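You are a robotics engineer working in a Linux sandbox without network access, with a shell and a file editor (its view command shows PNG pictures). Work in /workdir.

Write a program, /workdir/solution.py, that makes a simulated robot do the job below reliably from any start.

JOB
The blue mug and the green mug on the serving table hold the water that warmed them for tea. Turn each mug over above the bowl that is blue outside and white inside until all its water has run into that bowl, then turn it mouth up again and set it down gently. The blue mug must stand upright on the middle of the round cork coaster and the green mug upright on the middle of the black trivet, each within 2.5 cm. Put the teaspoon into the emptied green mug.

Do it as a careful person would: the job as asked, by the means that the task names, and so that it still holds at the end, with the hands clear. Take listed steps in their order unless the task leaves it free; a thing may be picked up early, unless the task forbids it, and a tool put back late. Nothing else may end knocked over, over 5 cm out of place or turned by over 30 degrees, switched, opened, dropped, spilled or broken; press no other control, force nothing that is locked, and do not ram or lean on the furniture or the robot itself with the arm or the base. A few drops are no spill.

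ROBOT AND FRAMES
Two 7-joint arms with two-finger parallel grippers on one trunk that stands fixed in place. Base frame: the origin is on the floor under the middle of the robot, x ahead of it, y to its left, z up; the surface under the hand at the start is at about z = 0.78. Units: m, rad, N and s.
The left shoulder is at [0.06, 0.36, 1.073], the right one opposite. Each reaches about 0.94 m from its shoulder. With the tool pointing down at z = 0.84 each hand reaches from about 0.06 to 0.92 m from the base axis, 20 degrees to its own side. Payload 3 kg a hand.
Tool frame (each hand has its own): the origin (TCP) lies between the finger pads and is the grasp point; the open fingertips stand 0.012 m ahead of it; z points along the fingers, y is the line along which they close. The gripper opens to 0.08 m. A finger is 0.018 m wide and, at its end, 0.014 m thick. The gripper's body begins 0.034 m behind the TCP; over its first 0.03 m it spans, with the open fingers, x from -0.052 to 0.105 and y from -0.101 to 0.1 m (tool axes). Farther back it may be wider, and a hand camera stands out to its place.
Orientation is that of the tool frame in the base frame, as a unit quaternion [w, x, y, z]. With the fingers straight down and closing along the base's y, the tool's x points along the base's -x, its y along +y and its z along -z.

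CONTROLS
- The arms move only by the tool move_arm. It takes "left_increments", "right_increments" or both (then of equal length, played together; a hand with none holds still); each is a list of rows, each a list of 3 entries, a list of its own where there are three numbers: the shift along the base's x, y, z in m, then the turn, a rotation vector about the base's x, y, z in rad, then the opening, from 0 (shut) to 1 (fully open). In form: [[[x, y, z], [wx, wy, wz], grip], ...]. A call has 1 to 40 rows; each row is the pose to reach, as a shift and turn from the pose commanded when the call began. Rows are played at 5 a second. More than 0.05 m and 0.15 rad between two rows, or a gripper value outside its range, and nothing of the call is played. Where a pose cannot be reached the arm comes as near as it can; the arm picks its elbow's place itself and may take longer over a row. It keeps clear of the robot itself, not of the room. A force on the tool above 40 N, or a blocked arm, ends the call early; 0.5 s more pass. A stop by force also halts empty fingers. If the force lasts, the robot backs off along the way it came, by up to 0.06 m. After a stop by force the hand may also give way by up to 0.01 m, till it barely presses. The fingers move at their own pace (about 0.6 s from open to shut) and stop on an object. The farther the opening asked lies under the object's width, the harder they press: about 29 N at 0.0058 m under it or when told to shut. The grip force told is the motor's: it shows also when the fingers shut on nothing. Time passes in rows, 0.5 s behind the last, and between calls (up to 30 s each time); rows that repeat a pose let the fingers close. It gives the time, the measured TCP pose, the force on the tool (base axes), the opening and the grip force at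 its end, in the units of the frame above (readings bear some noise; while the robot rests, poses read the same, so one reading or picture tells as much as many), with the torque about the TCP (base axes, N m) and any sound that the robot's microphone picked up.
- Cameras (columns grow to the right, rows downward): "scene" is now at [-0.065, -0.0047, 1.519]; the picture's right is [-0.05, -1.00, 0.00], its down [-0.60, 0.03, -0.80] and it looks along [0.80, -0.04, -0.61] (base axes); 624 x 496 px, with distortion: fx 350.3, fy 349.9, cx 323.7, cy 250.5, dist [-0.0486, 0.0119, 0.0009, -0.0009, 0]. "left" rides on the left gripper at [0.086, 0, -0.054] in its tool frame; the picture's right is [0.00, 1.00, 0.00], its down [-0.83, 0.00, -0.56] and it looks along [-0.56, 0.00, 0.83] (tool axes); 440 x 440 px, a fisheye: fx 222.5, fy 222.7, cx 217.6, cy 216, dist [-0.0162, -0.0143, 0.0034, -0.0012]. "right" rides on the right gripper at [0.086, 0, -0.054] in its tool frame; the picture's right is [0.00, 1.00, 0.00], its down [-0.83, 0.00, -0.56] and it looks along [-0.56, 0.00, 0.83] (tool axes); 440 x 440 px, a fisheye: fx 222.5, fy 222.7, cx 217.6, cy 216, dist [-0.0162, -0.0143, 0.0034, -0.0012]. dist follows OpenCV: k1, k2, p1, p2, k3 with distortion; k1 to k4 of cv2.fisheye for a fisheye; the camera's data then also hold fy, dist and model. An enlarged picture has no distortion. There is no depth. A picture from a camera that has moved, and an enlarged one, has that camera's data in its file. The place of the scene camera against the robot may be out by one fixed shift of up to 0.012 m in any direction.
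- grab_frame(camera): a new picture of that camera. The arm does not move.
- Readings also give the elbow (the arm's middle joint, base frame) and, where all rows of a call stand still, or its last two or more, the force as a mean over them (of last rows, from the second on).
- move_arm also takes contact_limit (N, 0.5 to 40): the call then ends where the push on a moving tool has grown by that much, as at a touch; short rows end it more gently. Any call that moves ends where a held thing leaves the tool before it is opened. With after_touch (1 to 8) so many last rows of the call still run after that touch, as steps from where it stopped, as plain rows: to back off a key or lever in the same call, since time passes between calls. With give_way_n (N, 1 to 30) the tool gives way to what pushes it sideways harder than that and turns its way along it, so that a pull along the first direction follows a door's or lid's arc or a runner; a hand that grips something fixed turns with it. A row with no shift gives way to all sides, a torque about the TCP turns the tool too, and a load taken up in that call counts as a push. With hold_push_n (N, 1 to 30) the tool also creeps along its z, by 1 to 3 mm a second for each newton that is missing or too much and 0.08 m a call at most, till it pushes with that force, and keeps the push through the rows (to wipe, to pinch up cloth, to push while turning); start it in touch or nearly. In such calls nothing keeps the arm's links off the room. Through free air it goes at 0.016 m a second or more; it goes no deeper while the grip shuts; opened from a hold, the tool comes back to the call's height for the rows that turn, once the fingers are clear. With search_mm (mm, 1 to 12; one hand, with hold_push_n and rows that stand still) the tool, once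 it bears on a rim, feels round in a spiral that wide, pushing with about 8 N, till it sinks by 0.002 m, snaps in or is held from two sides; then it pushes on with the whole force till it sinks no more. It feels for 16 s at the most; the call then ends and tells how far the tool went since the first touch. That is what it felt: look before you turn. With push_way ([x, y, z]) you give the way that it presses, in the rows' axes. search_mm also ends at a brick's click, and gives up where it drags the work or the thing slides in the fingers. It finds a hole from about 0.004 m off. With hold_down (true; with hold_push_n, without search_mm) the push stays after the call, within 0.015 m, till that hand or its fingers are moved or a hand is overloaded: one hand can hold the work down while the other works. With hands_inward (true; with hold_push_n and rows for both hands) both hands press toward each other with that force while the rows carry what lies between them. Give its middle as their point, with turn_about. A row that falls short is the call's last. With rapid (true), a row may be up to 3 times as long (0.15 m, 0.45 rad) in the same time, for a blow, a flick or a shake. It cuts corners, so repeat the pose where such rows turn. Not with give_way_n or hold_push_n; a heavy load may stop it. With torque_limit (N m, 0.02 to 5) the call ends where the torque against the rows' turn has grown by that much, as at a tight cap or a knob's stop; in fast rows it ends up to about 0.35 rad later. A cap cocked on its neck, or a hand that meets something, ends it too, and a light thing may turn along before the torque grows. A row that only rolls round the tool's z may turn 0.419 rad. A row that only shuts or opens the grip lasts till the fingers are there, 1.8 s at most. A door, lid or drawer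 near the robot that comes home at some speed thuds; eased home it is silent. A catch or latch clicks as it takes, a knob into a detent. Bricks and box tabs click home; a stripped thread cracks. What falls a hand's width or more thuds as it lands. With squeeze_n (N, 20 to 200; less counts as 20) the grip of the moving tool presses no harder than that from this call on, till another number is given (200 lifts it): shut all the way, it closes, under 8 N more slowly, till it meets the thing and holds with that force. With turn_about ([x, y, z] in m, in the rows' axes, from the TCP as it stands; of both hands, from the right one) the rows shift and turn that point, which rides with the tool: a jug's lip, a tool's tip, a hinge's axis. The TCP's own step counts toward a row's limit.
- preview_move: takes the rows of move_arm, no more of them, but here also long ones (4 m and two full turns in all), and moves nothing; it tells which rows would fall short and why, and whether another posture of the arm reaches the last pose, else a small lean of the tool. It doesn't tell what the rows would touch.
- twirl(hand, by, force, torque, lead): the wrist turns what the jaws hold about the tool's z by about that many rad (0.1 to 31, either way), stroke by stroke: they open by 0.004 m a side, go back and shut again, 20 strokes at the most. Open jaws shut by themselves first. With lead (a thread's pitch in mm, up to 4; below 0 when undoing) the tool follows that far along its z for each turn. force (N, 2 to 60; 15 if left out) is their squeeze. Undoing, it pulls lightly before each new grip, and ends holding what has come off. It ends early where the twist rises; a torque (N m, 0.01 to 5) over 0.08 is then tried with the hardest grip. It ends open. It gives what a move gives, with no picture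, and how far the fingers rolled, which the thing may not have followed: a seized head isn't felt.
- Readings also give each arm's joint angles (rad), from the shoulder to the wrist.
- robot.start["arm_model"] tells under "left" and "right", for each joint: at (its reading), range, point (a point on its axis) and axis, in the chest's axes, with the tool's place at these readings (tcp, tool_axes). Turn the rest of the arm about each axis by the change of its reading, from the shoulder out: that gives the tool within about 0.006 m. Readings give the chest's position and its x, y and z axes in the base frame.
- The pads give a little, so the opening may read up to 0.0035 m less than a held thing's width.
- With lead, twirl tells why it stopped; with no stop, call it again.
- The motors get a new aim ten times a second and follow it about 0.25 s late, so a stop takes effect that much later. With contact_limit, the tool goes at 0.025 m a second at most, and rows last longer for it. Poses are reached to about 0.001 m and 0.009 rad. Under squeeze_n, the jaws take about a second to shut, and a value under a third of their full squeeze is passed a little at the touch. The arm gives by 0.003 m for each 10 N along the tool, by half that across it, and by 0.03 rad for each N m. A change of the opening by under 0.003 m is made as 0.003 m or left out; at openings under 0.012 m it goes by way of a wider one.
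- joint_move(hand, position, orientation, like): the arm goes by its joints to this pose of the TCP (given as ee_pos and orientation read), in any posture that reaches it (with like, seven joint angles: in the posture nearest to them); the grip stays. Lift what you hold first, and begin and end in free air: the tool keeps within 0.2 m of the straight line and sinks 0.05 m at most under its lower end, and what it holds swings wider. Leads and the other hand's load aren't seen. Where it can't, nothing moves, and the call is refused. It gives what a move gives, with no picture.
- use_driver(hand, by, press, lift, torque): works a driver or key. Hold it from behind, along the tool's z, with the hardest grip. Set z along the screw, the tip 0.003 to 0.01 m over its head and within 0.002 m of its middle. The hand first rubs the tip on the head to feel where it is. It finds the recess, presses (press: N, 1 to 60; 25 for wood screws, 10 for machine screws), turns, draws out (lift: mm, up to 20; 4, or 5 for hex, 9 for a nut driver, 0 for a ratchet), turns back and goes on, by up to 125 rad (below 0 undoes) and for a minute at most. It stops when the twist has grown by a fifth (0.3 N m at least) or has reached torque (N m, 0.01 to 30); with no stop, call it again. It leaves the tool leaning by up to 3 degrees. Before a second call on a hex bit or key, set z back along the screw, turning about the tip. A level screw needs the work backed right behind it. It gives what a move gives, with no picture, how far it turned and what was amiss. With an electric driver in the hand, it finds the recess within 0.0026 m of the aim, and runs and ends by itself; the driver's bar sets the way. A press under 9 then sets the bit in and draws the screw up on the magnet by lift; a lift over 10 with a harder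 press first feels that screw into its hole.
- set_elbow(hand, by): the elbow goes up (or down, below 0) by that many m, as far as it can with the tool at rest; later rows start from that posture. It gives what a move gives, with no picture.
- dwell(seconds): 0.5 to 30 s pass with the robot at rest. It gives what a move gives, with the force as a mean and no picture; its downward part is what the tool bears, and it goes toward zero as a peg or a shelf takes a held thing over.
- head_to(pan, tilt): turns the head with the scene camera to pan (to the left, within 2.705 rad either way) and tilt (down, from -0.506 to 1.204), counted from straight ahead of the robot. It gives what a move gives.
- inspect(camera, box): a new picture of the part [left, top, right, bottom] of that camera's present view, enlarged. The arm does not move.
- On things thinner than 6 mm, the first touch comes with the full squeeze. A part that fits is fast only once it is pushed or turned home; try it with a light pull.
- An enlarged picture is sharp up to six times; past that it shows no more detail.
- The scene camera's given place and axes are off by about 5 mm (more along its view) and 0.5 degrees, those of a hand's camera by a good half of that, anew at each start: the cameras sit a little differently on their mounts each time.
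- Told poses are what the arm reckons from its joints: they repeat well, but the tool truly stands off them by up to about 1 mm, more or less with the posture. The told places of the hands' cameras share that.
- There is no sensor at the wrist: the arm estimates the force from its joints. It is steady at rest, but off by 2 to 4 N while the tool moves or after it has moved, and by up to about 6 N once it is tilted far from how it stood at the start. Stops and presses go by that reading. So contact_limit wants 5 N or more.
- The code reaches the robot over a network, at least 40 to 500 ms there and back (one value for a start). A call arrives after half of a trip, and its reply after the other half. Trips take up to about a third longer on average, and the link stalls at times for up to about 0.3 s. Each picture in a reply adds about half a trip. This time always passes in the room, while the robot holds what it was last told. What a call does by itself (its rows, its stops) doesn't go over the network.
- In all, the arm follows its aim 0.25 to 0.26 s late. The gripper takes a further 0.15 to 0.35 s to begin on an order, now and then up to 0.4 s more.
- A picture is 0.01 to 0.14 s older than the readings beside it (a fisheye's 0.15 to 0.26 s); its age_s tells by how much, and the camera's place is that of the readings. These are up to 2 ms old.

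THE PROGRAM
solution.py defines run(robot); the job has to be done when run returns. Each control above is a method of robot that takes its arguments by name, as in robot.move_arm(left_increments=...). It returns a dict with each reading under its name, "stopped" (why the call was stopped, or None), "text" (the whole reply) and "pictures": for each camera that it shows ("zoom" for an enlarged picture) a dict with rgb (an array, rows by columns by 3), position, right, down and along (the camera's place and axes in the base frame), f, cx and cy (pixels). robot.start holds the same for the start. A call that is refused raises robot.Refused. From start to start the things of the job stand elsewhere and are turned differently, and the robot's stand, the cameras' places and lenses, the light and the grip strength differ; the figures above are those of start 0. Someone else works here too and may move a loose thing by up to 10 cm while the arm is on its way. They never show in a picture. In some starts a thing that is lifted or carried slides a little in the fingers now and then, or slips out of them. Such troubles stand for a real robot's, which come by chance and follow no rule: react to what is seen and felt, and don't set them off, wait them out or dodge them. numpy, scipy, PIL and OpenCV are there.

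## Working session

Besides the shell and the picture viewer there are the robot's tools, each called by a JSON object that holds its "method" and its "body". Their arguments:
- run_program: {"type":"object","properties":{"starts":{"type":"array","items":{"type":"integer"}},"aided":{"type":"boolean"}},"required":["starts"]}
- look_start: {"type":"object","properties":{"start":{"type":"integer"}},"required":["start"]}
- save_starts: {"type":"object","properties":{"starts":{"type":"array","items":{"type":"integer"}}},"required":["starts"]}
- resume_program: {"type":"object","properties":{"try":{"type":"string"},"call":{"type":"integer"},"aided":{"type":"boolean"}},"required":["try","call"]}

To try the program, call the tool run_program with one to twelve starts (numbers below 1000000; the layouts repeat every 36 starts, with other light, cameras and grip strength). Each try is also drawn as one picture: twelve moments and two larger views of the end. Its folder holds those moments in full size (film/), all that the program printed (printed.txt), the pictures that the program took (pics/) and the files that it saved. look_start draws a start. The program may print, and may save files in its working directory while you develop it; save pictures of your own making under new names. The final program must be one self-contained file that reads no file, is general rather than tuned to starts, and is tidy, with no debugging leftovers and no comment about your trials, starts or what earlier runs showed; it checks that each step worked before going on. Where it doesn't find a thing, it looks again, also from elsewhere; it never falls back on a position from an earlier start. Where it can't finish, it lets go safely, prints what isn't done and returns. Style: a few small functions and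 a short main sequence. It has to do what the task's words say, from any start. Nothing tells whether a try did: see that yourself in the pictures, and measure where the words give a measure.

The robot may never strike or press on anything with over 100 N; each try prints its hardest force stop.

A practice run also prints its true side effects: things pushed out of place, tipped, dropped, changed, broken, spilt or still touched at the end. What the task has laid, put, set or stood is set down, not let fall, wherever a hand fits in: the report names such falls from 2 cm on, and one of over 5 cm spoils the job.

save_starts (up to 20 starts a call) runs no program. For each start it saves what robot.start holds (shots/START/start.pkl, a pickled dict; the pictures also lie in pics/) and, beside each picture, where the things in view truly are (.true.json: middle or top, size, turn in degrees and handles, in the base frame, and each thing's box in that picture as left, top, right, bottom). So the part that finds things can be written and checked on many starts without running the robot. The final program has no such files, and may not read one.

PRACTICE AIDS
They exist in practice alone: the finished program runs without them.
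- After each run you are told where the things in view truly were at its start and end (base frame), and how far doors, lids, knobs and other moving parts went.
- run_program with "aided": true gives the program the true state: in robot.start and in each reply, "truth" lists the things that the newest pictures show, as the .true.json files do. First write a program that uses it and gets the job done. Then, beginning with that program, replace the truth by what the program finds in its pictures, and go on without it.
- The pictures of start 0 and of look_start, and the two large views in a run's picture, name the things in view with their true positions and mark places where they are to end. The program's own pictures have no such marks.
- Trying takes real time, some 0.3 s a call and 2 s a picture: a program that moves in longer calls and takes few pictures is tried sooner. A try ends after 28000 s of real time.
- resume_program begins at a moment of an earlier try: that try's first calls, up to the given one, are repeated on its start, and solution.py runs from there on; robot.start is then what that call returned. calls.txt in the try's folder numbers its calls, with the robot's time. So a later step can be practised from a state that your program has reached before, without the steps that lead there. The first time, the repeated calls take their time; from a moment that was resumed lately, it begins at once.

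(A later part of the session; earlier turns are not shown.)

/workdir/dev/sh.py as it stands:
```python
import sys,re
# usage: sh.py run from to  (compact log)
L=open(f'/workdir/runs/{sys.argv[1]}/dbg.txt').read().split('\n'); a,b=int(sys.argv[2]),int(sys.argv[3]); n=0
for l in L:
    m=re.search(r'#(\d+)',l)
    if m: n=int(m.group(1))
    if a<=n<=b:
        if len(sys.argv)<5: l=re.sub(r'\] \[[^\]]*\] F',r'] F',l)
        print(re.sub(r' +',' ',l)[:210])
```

```bash
cd /workdir/dev; python3 sh.py 027_start14 7 30 | awk '!/find/ || $4>0.46' | cut -c1-170; echo; python3 sh.py 027_start8 7 140 | awk '!/find/' | grep -v joint | cut -c1-150 | head -90
```

```text
 #7 find coaster 0.68 [0.699 0.44 0.78 ] h 0 err [-10.8 -15.4 -3. ] yaw -84.0 tilt 0 z [0.78, 0.786]
 #7 find trivet 0.78 [ 0.601 -0.373 0.78 ] h 0 err [-14.8 -0.8 -9. ] yaw 91.0 tilt 0 z [0.78, 0.798]
 #7 find bowl 0.75 [0.862 0.115 0.78 ] h 0 err [-17.7 -9.7 -34. ] yaw 97.0 tilt 0 z [0.78, 0.848]
 #7 find bowl 0.75 [0.862 0.115 0.78 ] h 0 err [-17.7 -9.8 -34. ] yaw 97.0 tilt 0 z [0.78, 0.848]
 #7 find blue mug 0.81 [0.786 0.286 0.78 ] h 0 err [-15.7 -13.5 -47. ] yaw 180.0 tilt 0 z [0.78, 0.875]
 #7 find blue mug 0.61 [0.786 0.287 0.78 ] h 0 err [-16.3 -12.8 -47. ] yaw 180.0 tilt 0 z [0.78, 0.875]
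 #7 find green mug 0.84 [ 0.652 -0.2 0.78 ] h 0 err [-12.5 -2.7 -47. ] yaw 180.0 tilt 0 z [0.78, 0.875]
 #7 find green mug 0.85 [ 0.652 -0.2 0.78 ] h 0 err [-12.4 -2.9 -47. ] yaw 180.0 tilt 0 z [0.78, 0.875]
 #7 find teaspoon 0.78 [ 0.698 -0.084 0.78 ] h 56 err [-13. -8. -7.] yaw 62.0 tilt 0 z [0.78, 0.794]
SURVEY unseen [] ['blue mug 176', 'green mug 180']
 plan room 0.35 cost -0.16 [-0.603 0.74 0.72 -0.129 1.366 2.75 0.83 2.7 0.002]
 #8 34s joint l 0 [0.672 0.286 1.08 ] F [-0.1 3.8 1.4] op 0.0801 0.0 
 #9 36s move_ l 6 [0.672 0.287 0.968] F [0. 3.2 2.4] op 0.044 0.0 
 #10 find blue mug 0.96 [0.803 0.3 0.78 ] h 0 err [ 0.6 0.1 -47. ] yaw 180.0 tilt 0 z [0.78, 0.875]
 look blue mug off 21.3 heading 0.2
 #11 39s move_ l 10 [0.707 0.3 0.848] F [0.8 1.5 1.7] op 0.044 0.1 
 #12 find blue mug 0.89 [0.801 0.299 0.78 ] h 0 err [ -1. -1.2 -47. ] yaw 180.0 tilt 0 z [0.78, 0.875]
 look blue mug off 2.1 heading -0.3
 #13 43s move_ l 11 [0.733 0.299 0.82 ] F [0. 1.4 0.3] op 0.044 0.1 
 #14 45s move_ l 4 [0.734 0.299 0.82 ] F [0.4 2.6 0.4] op 0.0139 23.7 
 #15 48s move_ l 12 [0.733 0.3 0.93 ] F [-0.1 2. -4. ] op 0.0139 23.9 
 #16 held blue mug tcp [-69.485 1.623 41.517] dip 29.9 tilt 13 h -1 err [ 0.2 -0.3 -5.3] yaw 179.0 tilt 12 z [0.868, 0.985]
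 #17 52s move_ l 11 [0.787 0.133 0.926] F [ 1. 3.8 -2.9] op 0.0139 23.9 
 plan room 0.35 cost -0.23 [-0.51 0.331 0.116 2.001 2.793 0.646 2.665 0.002]
 #18 58s joint l 0 [0.787 0.132 0.926] F [ 0.1 2.9 -2.8] op 0.0139 24.1 
 #19 59s joint l 0 [0.787 0.133 0.926] F [ 0.3 2.8 -3.6] op 0.0139 23.9 
 #20 63s move_ l 13 [0.798 0.187 0.939] F [ 0.2 1.3 -2.8] op 0.0139 24.3 
 #21 held blue mug tcp [-64.199 3. 36.144] dip 25.2 tilt 21 h -6 err [-4.3 -2.4 -0.6] yaw 173.0 tilt 20 z [0.881, 1.005]
 #21 find bowl 0.53 [0.879 0.125 0.78 ] h 0 err [ -0.7 -0.1 -34. ] yaw 97.0 tilt 0 z [0.78, 0.848]
 look bowl off 19.5 heading 0.0
 #22 66s move_ l 8 [0.794 0.161 0.927] F [ 0.1 4.1 -2.6] op 0.0139 23.7 
 plan room 0.35 cost -0.26 [-0.275 0.523 -0.127 2.463 2.833 0.502 2.7 0. ]
 #23 72s joint l 0 [0.794 0.159 0.928] F [ 0.9 2. -3.3] op 0.0139 23.7 
 #24 76s move_ l 11 [0.808 0.187 0.935] F [ 0.9 2.1 -1.9] op 0.0139 23.9 
 #25 held blue mug tcp [-70.694 2.149 41.528] dip 26.6 tilt 21 h 3 err [ 1.8 -0.1 -2.4] yaw -178.0 tilt 21 z [0.883, 1.0]
 #25 find bowl 0.60 [0.879 0.125 0.78 ] h 0 err [ -0.8 -0.2 -34. ] yaw 97.0 tilt 0 z [0.78, 0.848]
 look bowl off 0.1 heading 0.0
 #26 82s move_ l 23 [0.834 0.206 0.96 ] F [ 1. 2.6 -1.5] op 0.0139 24.0 
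 #27 87s move_ l 22 [0.809 0.127 0.984] F [ 1.2 3.3 -1.7] op 0.0139 24.3 
 #29 96s move_ l 27 [0.802 0.167 0.934] F [1.9 4.9 1.7] op 0.0 18.6 STOP stopped in row 25 (left hand): the held thing left the tool; the commanded pose is now the measur
PRINT Trying to empty the blue mug and stand it on the coaster: the blue mug has slipped out of the fingers.
 #30 98s move_ l 4 [0.802 0.167 0.934] F [1.3 5.6 1.1] op 0.0141 0.1 

SURVEY unseen [] ['blue mug 260', 'green mug 216']
 plan room 0.29 cost -0.22 [-0.363 0.619 0.422 0.118 1.643 2.754 0.347 2.698 0.001]
 #9 35s move_ l 7 [0.762 0.323 0.968] F [-2.6 0.7 -1.2] op 0.0441 0.0 
 look blue mug off 15.0 heading -0.0
 #11 39s move_ l 10 [0.79 0.318 0.844] F [-2.2 0.5 -2.4] op 0.0441 0.1 
 look blue mug off 1.0 heading -0.8
 #13 42s move_ l 11 [0.823 0.319 0.82 ] F [-3.1 0.2 -2.5] op 0.0441 0.1 
 #14 44s move_ l 4 [0.822 0.318 0.82 ] F [-3.2 0. -2.8] op 0.0139 34.6 
 #15 47s move_ l 12 [0.823 0.319 0.93 ] F [-0.6 -0.8 -7.1] op 0.0139 34.0 
 #16 held blue mug tcp [-60.46 0.091 69.025] dip 26.0 tilt 10 h -1 err [ 0.8 0.1 -1.5] yaw 179.0 tilt 9 z [0.844, 0.956]
PRINT Trying to empty the blue mug and stand it on the coaster: the blue mug has slid in the fingers.
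 #17 50s move_ l 7 [0.83 0.319 0.879] F [-2.3 -1.4 -5.2] op 0.0139 34.3 
 #18 held blue mug tcp [-59.87 0.877 69.227] dip 25.9 tilt 0 h -1 err [1.5 0.5 1.1] yaw 179.0 tilt 1 z [0.807, 0.904]
 #19 52s move_ l 4 [0.83 0.319 0.862] F [-2. -0.6 -6.4] op 0.0139 33.8 
 #20 55s move_ l 16 [0.83 0.319 0.851] F [-2.6 -0.1 -6.3] op 0.0139 33.8 STOP stopped in row 9 (left hand): the force on the tool changed by as much a
 #21 57s move_ l 4 [0.83 0.319 0.851] F [-2.3 -0.2 -3.9] op 0.0277 0.0 
 #22 59s move_ l 7 [0.775 0.32 0.877] F [-1.5 0.4 -1.8] op 0.0277 0.0 
 #23 62s move_ l 10 [0.7 0.32 1.079] F [-0.3 1.3 -2.1] op 0.0439 0.1 
SURVEY unseen [] ['blue mug 263', 'green mug 215']
 plan room 0.29 cost -0.20 [-0.398 0.639 0.375 0.226 2.237 2.757 0.222 2.7 0.001]
 #31 89s move_ l 7 [0.764 0.324 0.968] F [-2.2 -0.8 -1.8] op 0.0439 0.1 
 look blue mug off 15.2 heading -1.5
 #33 92s move_ l 10 [0.794 0.32 0.844] F [-1.6 1. -1.4] op 0.0439 0.0 
 look blue mug off 0.4 heading -1.6
 #35 95s move_ l 11 [0.827 0.32 0.821] F [-2.3 -0.8 -2.3] op 0.0439 0.0 
 #36 97s move_ l 4 [0.826 0.32 0.821] F [-2.1 -1.1 -2. ] op 0.0139 34.3 
 #37 100s move_ l 12 [0.827 0.319 0.929] F [-0.1 1.9 -6.4] op 0.0139 34.1 
 #38 held blue mug tcp [-65.098 0.38 39.571] dip 36.1 tilt 0 h -2 err [ 1.9 -0.4 1.2] yaw 178.0 tilt 0 z [0.887, 0.983]
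 #39 104s move_ l 12 [0.76 0.134 0.925] F [-0.7 -1. -6.1] op 0.0139 34.0 
 plan room 0.34 cost -0.21 [-0.637 0.962 -0.431 1.569 2.75 0.707 2.652 0.002]
 #42 115s move_ l 17 [0.742 0.128 0.935] F [-0.1 -1. -5.5] op 0.0139 34.4 
 #43 held blue mug tcp [-67.508 0.625 40.776] dip 23.7 tilt 22 h 24 err [ 1.3 0.1 -3.5] yaw -157.0 tilt 22 z [0.862, 1.0]
 look bowl off 14.2 heading 0.0
 #44 118s move_ l 8 [0.751 0.094 0.924] F [-0.7 -0.2 -6.1] op 0.0139 33.9 
 plan room 0.35 cost -0.26 [ 0.094 0.465 -0.028 1.965 2.75 1. 2.7 0. ]
 #45 126s move_ l 15 [0.77 0.148 0.939] F [-2.4 0.6 -5.8] op 0.0139 33.3 
 #46 held blue mug tcp [-67.656 0.539 40.372] dip 23.4 tilt 21 h -2 err [ 2.7 -0.6 -0.2] yaw 178.0 tilt 21 z [0.884, 1.004]
 look bowl off 0.8 heading 0.0
 #47 132s move_ l 22 [0.793 0.164 0.963] F [-1.7 0. -5.6] op 0.0139 34.1 
 #48 137s move_ l 21 [0.776 0.092 0.98 ] F [-0.6 0.2 -6. ] op 0.0139 34.3 
 #50 145s move_ l 26 [0.768 0.12 0.926] F [-1.6 1.6 -5.6] op 0.0139 33.8 
 #51 held blue mug tcp [-67.759 0.67 40.511] dip 21.1 tilt 2 h 7 err [2.5 0.1 0.1] yaw -174.0 tilt 3 z [0.879, 0.981]
 plan room 0.19 cost 0.03 [0.005 0.318]
 #52 150s move_ l 9 [0.566 0.175 0.936] F [-0.6 -1.5 -5.7] op 0.0139 34.7 
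 #53 held blue mug tcp [-68.703 0.399 41.01 ] dip 21.8 tilt 0 h 15 err [3.3 0.5 0.3] yaw -165.0 tilt 1 z [0.893, 0.99]
 look coaster off 13.5 heading 0.0
 #54 154s move_ l 13 [0.563 0.31 0.858] F [-2.3 1.1 -5.6] op 0.0139 33.8 
 #55 held blue mug tcp [-67.438 0.433 40.031] dip 21.3 tilt 0 h 15 err [2.6 0.1 1.6] yaw -165.0 tilt 1 z [0.815, 0.912]
 #56 156s move_ l 5 [0.564 0.313 0.839] F [-1.5 0.5 -5.2] op 0.0139 34.1 
 #57 159s move_ l 15 [0.565 0.313 0.827] F [-0.5 -0.3 -4.3] op 0.0139 34.4 STOP stopped in row 9 (left hand): the force on the tool changed by as much
 #58 161s move_ l 4 [0.564 0.313 0.827] F [-0.6 0. -3.7] op 0.0279 0.0 
 #59 163s move_ l 7 [0.51 0.298 0.848] F [-1.2 0.6 -2.5] op 0.0279 0.1 
 #60 166s move_ l 10 [0.51 0.298 1.081] F [-1.8 -0.1 -4.4] op 0.0439 0.0 
SURVEY unseen ['coaster'] ['blue mug 12', 'green mug 214']
 plan room 0.27 cost -0.20 [ 0.454 0.598 -0.99 0.518 1.838 2.755 0.406 2.649 0.004]
 #68 192s move_ r 6 [ 0.56 -0.087 0.969] F [-0.2 0.4 1.3] op 0.0441 0.0 
 look green mug off 13.0 heading 0.1
 #70 196s move_ r 10 [ 0.587 -0.09 0.842] F [-0.3 2.2 2.4] op 0.0441 0.0 
 look green mug off 0.7 heading -0.1
 #72 199s move_ r 11 [ 0.621 -0.09 0.82 ] F [ 0.8 2.7 -0.7] op 0.0441 0.0 
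 #73 201s move_ r 4 [ 0.62 -0.09 0.82] F [ 0.8 2.8 -0.6] op 0.0139 34.2 
 #74 204s move_ r 12 [ 0.62 -0.09 0.931] F [ 0.5 3.3 -0.1] op 0.0 23.0 STOP stopped in row 12 (right hand): the held thing left the tool; the commande
PRINT Trying to empty the green mug and stand it on the trivet: the green mug has slipped out of the fingers.
 #75 206s move_ r 4 [ 0.62 -0.09 0.931] F [ 0.3 2.9 -0.3] op 0.0141 0.1 
 #76 208s move_ r 7 [ 0.571 -0.09 0.965] F [1.7 1.5 0.9] op 0.0141 0.0 
 #77 210s move_ r 6 [ 0.571 -0.089 1.08 ] F [0.2 0.9 1.1] op 0.0441 0.1 
SURVEY unseen ['coaster', 'green mug'] ['blue mug 12', 'green mug 215']
PRINT Trying to empty the green mug and stand it on the trivet: the green mug is nowhere to be seen.
SURVEY unseen ['coaster', 'green mug'] ['blue mug 12', 'green mug 215']
PRINT Trying to empty the green mug and stand it on the trivet: the green mug is nowhere to be seen.
SURVEY unseen ['coaster', 'green mug'] ['blue mug 12', 'green mug 216']
PRINT Trying to empty the green mug and stand it on the trivet: the green mug is nowhere to be seen.
SURVEY unseen ['coaster', 'green mug'] ['blue mug 12', 'green mug 216']
PRINT Trying to empty the green mug and stand it on the trivet: the green mug is nowhere to be seen.
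SURVEY unseen ['coaster', 'green mug'] ['blue mug 12', 'green mug 216']
PRINT Trying to empty the green mug and stand it on the trivet: the green mug is nowhere to be seen.
```

View /workdir/runs/027_start8/film.png

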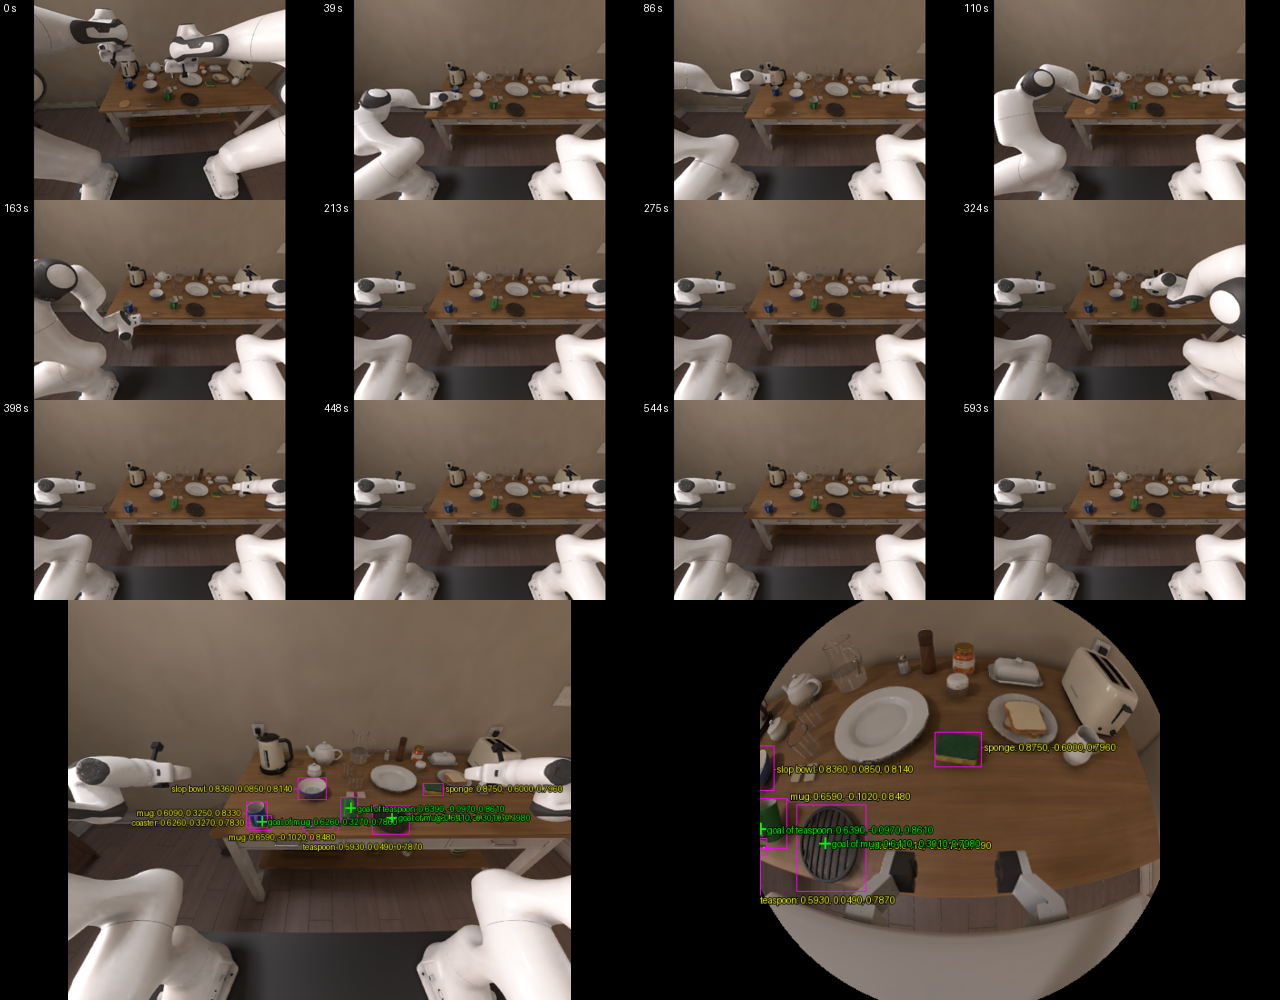

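```bash
cd /workdir/dev; python3 sh.py 027_start2 60 260 | grep -v "joint\|move_" | awk '!/find/ || /green|spoon/' | cut -c1-140 | awk '!s[$0]++' | head -70; echo;  python3 sh.py 027_start11 60 130 | grep -v "joint\|move_" | awk '!/find/ || /spoon/' | cut -c1-140 | head -24;  python3 sh.py 027_start21 100 185 | grep -v "joint\|move_" | awk '!/find/ || /spoon/' | cut -c1-140 | tail -12
```

```text
 #63 find green mug 0.99 [ 0.682 -0.281 0.78 ] h 0 err [ -0.6 -4.6 -47. ] yaw 180.0 tilt 0 z [0.78, 0.875]
 #63 find green mug 0.99 [ 0.683 -0.281 0.78 ] h 0 err [ -0.4 -4.7 -47. ] yaw 180.0 tilt 0 z [0.78, 0.875]
 #63 find teaspoon 0.38 [ 0.926 -0.064 0.78 ] h -160 err [277. 88. -7.] yaw -100.0 tilt 0 z [0.78, 0.794]
 #63 find teaspoon 0.67 [ 0.648 -0.154 0.78 ] h -92 err [-1. -2. -7.] yaw -100.0 tilt 0 z [0.78, 0.794]
 #63 find teaspoon 0.68 [ 0.648 -0.156 0.78 ] h -92 err [-1. -4. -7.] yaw -100.0 tilt 0 z [0.78, 0.794]
SURVEY unseen [] ['blue mug 4', 'green mug 246']
 plan room 0.34 cost -0.10 [ 0.95 0.765 -0.708 0.204 2.452 2.837 0.936 2.651 0.002]
 #66 find green mug 0.99 [ 0.683 -0.276 0.78 ] h 0 err [ 0.3 0.1 -47. ] yaw 180.0 tilt 0 z [0.78, 0.875]
 look green mug off 4.8 heading -0.3
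 #68 find green mug 0.85 [ 0.684 -0.276 0.78 ] h 0 err [ 1.2 -0.4 -47. ] yaw 180.0 tilt 0 z [0.78, 0.875]
 look green mug off 1.1 heading -0.5
 #72 held green mug tcp [-66.731 -0.886 41.115] dip 43.6 tilt 0 h -1 err [ 0.8 0.2 -0.8] yaw 179.0 tilt 0 z [0.89, 0.985]
 plan room 0.35 cost -0.21 [ 0.652 -0.765 0.208 1.382 2.759 0.384 2.7 0.001]
 #77 held green mug tcp [-67.351 -0.517 41.454] dip 43.9 tilt 17 h -11 err [ 1.3 -1.3 0.3] yaw 170.0 tilt 17 z [0.883, 1.001]
 look bowl off 2.2 heading 0.0
 #82 held green mug tcp [-67.313 -0.587 41.364] dip 43.9 tilt 0 h -27 err [ 1.3 -0.8 -0.3] yaw 153.0 tilt 0 z [0.886, 0.981]
 plan room 0.35 cost 0.04 [-0.697 -0.003]
 #86 held green mug tcp [-69.036 -0.41 44.117] dip 46.2 tilt 3 h -15 err [ 3.1 -0.2 -0.8] yaw 165.0 tilt 0 z [0.896, 0.992]
 look trivet off 17.3 heading 0.0
 #88 held green mug tcp [-66.961 -0.55 40.582] dip 43.2 tilt 3 h -14 err [ 0.7 0.2 -1.5] yaw 166.0 tilt 2 z [0.827, 0.927]
 #99 find green mug 0.97 [ 0.676 -0.517 0.798] h 0 err [ 1.9 -7.4 -47. ] yaw 166.0 tilt 0 z [0.798, 0.893]
 #99 find teaspoon 0.38 [ 0.926 -0.064 0.78 ] h -160 err [277. 88. -7.] yaw -100.0 tilt 0 z [0.78, 0.794]
 #99 find teaspoon 0.67 [ 0.648 -0.156 0.78 ] h -92 err [-1. -4. -7.] yaw -100.0 tilt 0 z [0.78, 0.794]
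SURVEY unseen [] ['blue mug 4', 'green mug 14']
 plan room 0.32 cost 0.02 [ 0.033 -0.033 1.283 -0.864 -0. -1.427 0.308]
 #105 find teaspoon 0.87 [ 0.648 -0.156 0.78 ] h -100 err [-1. -4. -7.] yaw -100.0 tilt 0 z [0.78, 0.794]
 look teaspoon off 11.6 heading -100.0
 #107 find teaspoon 0.78 [ 0.65 -0.156 0.78 ] h -100 err [ 1. -4. -7.] yaw -100.0 tilt 0 z [0.78, 0.794]
 look teaspoon off 2.0 heading -100.0
 plan room 0.33 cost 0.01 [-0.002 -1.431 0.315]
 #112 held teaspoon tcp [-33.301 -0. 15.059] dip 73.5 tilt 1 h -82 err [-0.3 -3.3 -0.9] yaw -82.0 tilt 5 z [0.997, 1.015]
 #112 find green mug -0.00 [ 0.496 -0.697 0.78 ] h 0 err [-178.1 -187.4 -65. ] yaw 166.0 tilt 0 z [0.798, 0.893]
 #112 find green mug -0.00 [ 0.646 -0.547 0.798] h 0 err [-28.1 -37.4 -47. ] yaw 166.0 tilt 0 z [0.798, 0.893]
PRINT Trying to put the teaspoon into the green mug: the green mug is not where it was.
 #121 find green mug 0.97 [ 0.676 -0.517 0.798] h 0 err [ 2. -7.4 -47. ] yaw 166.0 tilt 0 z [0.798, 0.893]
 #121 find teaspoon 0.38 [ 0.928 -0.064 0.78 ] h -160 err [227. 174. -7.] yaw -94.0 tilt 18 z [0.776, 0.799]
 #121 find teaspoon 0.79 [ 0.7 -0.242 0.78 ] h -88 err [-1. -4. -7.] yaw -94.0 tilt 18 z [0.776, 0.799]
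 #121 find teaspoon 0.77 [ 0.7 -0.242 0.78 ] h -88 err [-1. -4. -7.] yaw -94.0 tilt 18 z [0.776, 0.799]
SURVEY unseen [] ['blue mug 4', 'green mug 13']
 plan room 0.35 cost 0.03 [ 0.002 -0.032 1.167 -0.914 -0.004 -1.488 0.275]
 #127 find teaspoon 0.89 [ 0.7 -0.24 0.78] h -96 err [-1. -2. -7.] yaw -94.0 tilt 18 z [0.776, 0.799]
 look teaspoon off 11.6 heading -96.0
 #129 find teaspoon 0.83 [ 0.7 -0.24 0.78] h -96 err [-1. -2. -7.] yaw -94.0 tilt 18 z [0.776, 0.799]
 look teaspoon off 0.0 heading -96.0
 plan room 0.35 cost 0.00 [-0.001 -1.466 0.25 ]
 #134 held teaspoon tcp [-32.356 -0. 15.57 ] dip 66.9 tilt 0 h -84 err [-1.1 -1.9 -0.6] yaw -82.0 tilt 18 z [0.994, 1.018]
 #134 find green mug -0.00 [ 0.496 -0.697 0.78 ] h 0 err [-178. -187.4 -65. ] yaw 166.0 tilt 0 z [0.798, 0.893]
 #134 find green mug -0.00 [ 0.646 -0.547 0.798] h 0 err [-28. -37.4 -47. ] yaw 166.0 tilt 0 z [0.798, 0.893]
 #136 held teaspoon tcp [-32.356 -0. 15.57 ] dip 66.9 tilt 0 h -96 err [-1.9 -0.9 -0.4] yaw -93.0 tilt 18 z [0.805, 0.829]
 #147 find green mug 0.97 [ 0.676 -0.517 0.798] h 0 err [ 2. -7.4 -47. ] yaw 166.0 tilt 0 z [0.798, 0.893]
 #147 find teaspoon 0.38 [ 0.926 -0.064 0.78 ] h -160 err [224. 175. -7.] yaw -94.0 tilt 18 z [0.776, 0.799]
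 #147 find teaspoon 0.77 [ 0.702 -0.244 0.78 ] h -88 err [ 0. -5. -7.] yaw -94.0 tilt 18 z [0.776, 0.799]
 #147 find teaspoon 0.79 [ 0.702 -0.244 0.78 ] h -88 err [ 0. -5. -7.] yaw -94.0 tilt 18 z [0.776, 0.799]
 plan room 0.34 cost 0.02 [ 0.011 -0.034 1.258 -0.921 -0. -1.48 0.313]
 #153 find teaspoon 0.88 [ 0.7 -0.242 0.78 ] h -96 err [-2. -3. -7.] yaw -94.0 tilt 18 z [0.776, 0.799]
 #155 find teaspoon 0.85 [ 0.702 -0.242 0.78 ] h -96 err [ 0. -3. -7.] yaw -94.0 tilt 18 z [0.776, 0.799]
 look teaspoon off 2.0 heading -96.0
PRINT Trying to put the teaspoon into the green mug: the teaspoon has slipped out of the fingers.
 #167 find green mug 0.97 [ 0.676 -0.517 0.798] h 0 err [ 2. -7.4 -47. ] yaw 166.0 tilt 0 z [0.798, 0.893]
 #167 find teaspoon 0.38 [ 0.926 -0.064 0.78 ] h -160 err [211. 165. -7.] yaw -94.0 tilt 13 z [0.777, 0.798]
 #167 find teaspoon 0.60 [ 0.714 -0.234 0.78 ] h -84 err [-1. -5. -7.] yaw -94.0 tilt 13 z [0.777, 0.798]
 #167 find teaspoon 0.57 [ 0.714 -0.234 0.78 ] h -84 err [-1. -5. -7.] yaw -94.0 tilt 13 z [0.777, 0.798]
 plan room 0.32 cost 0.02 [-0.139 -0.034 1.253 -0.787 0.007 -1.512 0.225]
 #173 find teaspoon 0.85 [ 0.714 -0.236 0.78 ] h -92 err [-1. -7. -7.] yaw -94.0 tilt 13 z [0.777, 0.798]
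 look teaspoon off 11.6 heading -92.0
 #175 find teaspoon 0.72 [ 0.714 -0.236 0.78 ] h -96 err [-1. -7. -7.] yaw -94.0 tilt 13 z [0.777, 0.798]
 look teaspoon off 5.8 heading -96.0
 plan room 0.34 cost 0.01 [ 0.049 -1.47 0.289]
 #180 held teaspoon tcp [-34.245 0. 15.211] dip 71.8 tilt 1 h -84 err [ 0.2 -6.8 -0.5] yaw -86.0 tilt 8 z [0.995, 1.015]
 #180 find green mug -0.00 [ 0.496 -0.697 0.78 ] h 0 err [-178. -187.4 -65. ] yaw 166.0 tilt 0 z [0.798, 0.893]

 #61 held green mug tcp [-67.471 0.398 40.821] dip 41.4 tilt 18 h 52 err [ 1.5 0.9 -1.3] yaw -129.0 tilt 18 z [0.883, 1.004]
 look bowl off 13.2 heading 0.0
 #66 held green mug tcp [-67.823 0.347 39.105] dip 41.0 tilt 1 h 62 err [ 1.5 0.6 -0.5] yaw -118.0 tilt 0 z [0.885, 0.981]
 plan room 0.28 cost 0.08 [-1.218 -0.172]
 #72 held green mug tcp [-68.611 0.621 41.346] dip 41.5 tilt 1 h -16 err [ 1.9 -1.2 -0. ] yaw 164.0 tilt 1 z [0.893, 0.99]
 look trivet off 22.9 heading 0.0
 #74 held green mug tcp [-68.494 0.99 41.682] dip 41.7 tilt 0 h -17 err [ 1.8 -0.9 -1. ] yaw 163.0 tilt 0 z [0.829, 0.924]
 #85 find teaspoon 0.96 [0.748 0.042 0.78 ] h 4 err [-10. 6. -7.] yaw 4.0 tilt 0 z [0.78, 0.794]
 #85 find teaspoon 0.96 [0.746 0.042 0.78 ] h 4 err [-12. 6. -7.] yaw 4.0 tilt 0 z [0.78, 0.794]
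 #85 find teaspoon 0.33 [ 0.636 -0.34 0.78 ] h -8 err [-122. -376. -7.] yaw 4.0 tilt 0 z [0.78, 0.794]
SURVEY unseen ['coaster'] ['blue mug 10', 'green mug 7']
 plan room 0.24 cost 0.08 [-0.002 -0.033 0.899 -0.493 0.024 -1.092 0.247]
 #91 find teaspoon 0.97 [0.762 0.036 0.78 ] h 4 err [ 4. 0. -7.] yaw 4.0 tilt 0 z [0.78, 0.794]
 look teaspoon off 17.1 heading 4.0
 #93 find teaspoon 0.90 [0.76 0.034 0.78 ] h 4 err [ 2. -2. -7.] yaw 4.0 tilt 0 z [0.78, 0.794]
 look teaspoon off 2.8 heading 4.0
 plan room 0.35 cost 0.00 [-0.001 -0.708 0.25 ]
 #98 held teaspoon tcp [-33.468 -0. 15.994] dip 51.5 tilt 0 h -41 err [ 2.1 -1.6 -0.2] yaw -41.0 tilt 0 z [0.998, 1.012]
 look green mug off 17.7 heading -16.9
 changed 0.020666666666666667
 #112 find teaspoon 0.31 [0.724 0.256 0.78 ] h -136 err [ 94. 677. -86.] yaw -42.0 tilt 63 z [0.801, 0.932]
 #112 find teaspoon 0.47 [ 0.634 -0.358 0.78 ] h 0 err [ 4. 63. -86.] yaw -42.0 tilt 63 z [0.801, 0.932]
 #112 find teaspoon 0.34 [ 0.636 -0.34 0.78 ] h -8 err [ 6. 81. -86.] yaw -42.0 tilt 63 z [0.801, 0.932]
SURVEY unseen ['coaster'] ['blue mug 10', 'green mug 7']
SURVEY unseen ['coaster'] ['blue mug 23', 'green mug 3']
PRINT Trying to put the teaspoon into the green mug: neither arm can take the teaspoon where it has to go.
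 #175 find teaspoon 0.39 [ 0.566 -0.014 0.78 ] h -96 err [-116. 363. -87.] yaw 75.0 tilt 63 z [0.801, 0.932]
 #175 find teaspoon 0.34 [ 0.88 -0.2 0.78] h 96 err [198. 177. -87.] yaw 75.0 tilt 63 z [0.801, 0.932]
 #175 find teaspoon 0.45 [0.974 0.026 0.78 ] h -4 err [292. 403. -87.] yaw 75.0 tilt 63 z [0.801, 0.932]
SURVEY unseen ['coaster'] ['blue mug 23', 'green mug 3']
PRINT Trying to put the teaspoon into the green mug: neither arm can take the teaspoon where it has to go.
 #183 find teaspoon 0.38 [ 0.566 -0.014 0.78 ] h -96 err [-116. 363. -87.] yaw 75.0 tilt 63 z [0.801, 0.932]
 #183 find teaspoon 0.34 [ 0.686 -0.27 0.78 ] h -12 err [ 4. 107. -87.] yaw 75.0 tilt 63 z [0.801, 0.932]
 #183 find teaspoon 0.45 [0.974 0.026 0.78 ] h -4 err [292. 403. -87.] yaw 75.0 tilt 63 z [0.801, 0.932]
SURVEY unseen ['coaster'] ['blue mug 23', 'green mug 3']
PRINT Trying to put the teaspoon into the green mug: neither arm can take the teaspoon where it has to go.
```

```bash
cd /workdir; ls dev runs | head -120
```

```text
dev:
bak
build.sh
c1.py
c2.py
c3.py
c4.py
c5.py
c6.py
c7.py
c8.py
c9.py
ck.py
ck2.py
ck3.py
cork.pkl
d1.py
dbg.py
e1.py
e2.py
e3.py
e4.py
e5.py
e6.py
ed.py
ev.py
ex1.py
ex2.py
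ex3.py
exb.sh
finds.pkl
ft.py
held.pkl
hn.py
hr.sh
ht.py
ht2.py
hv.png
hv.py
hv2.py
k1.py
k2.py
k3.py
k4.py
k5.py
kin.py
layouts.pkl
lib0.py
m0.png
m1.png
m2.png
m3.png
mkfind.py
mkset.py
mont.py
mp.py
mv.py
o1
o2
p1_geo.py
p2_vision.py
p3_arm.py
p4_job.py
p4_old.py
padref.npy
r2.py
rect.py
s2.py
s3.py
s4.py
sc.py
sh.py
sim.py
simall.sh
t1.py
t2.py
t5.py
truth.py
v.png
vis.py
vt.py

runs:
003_start0
004_start0
005_start0
005_start5
006_start0
007_start0
008_start0
009_start0
010_start0
010_start15
010_start8
011_start0
011_start8
012_start1
012_start2
012_start24
012_start3
013_start1
013_start2
014_start1
014_start2
015_start1
015_start2
016_start2
017_start2
018_start1
018_start24
018_start3
018_start40
019_start1
020_start40
021_start17
022_start5
023_start10
023_start11
023_start21
```

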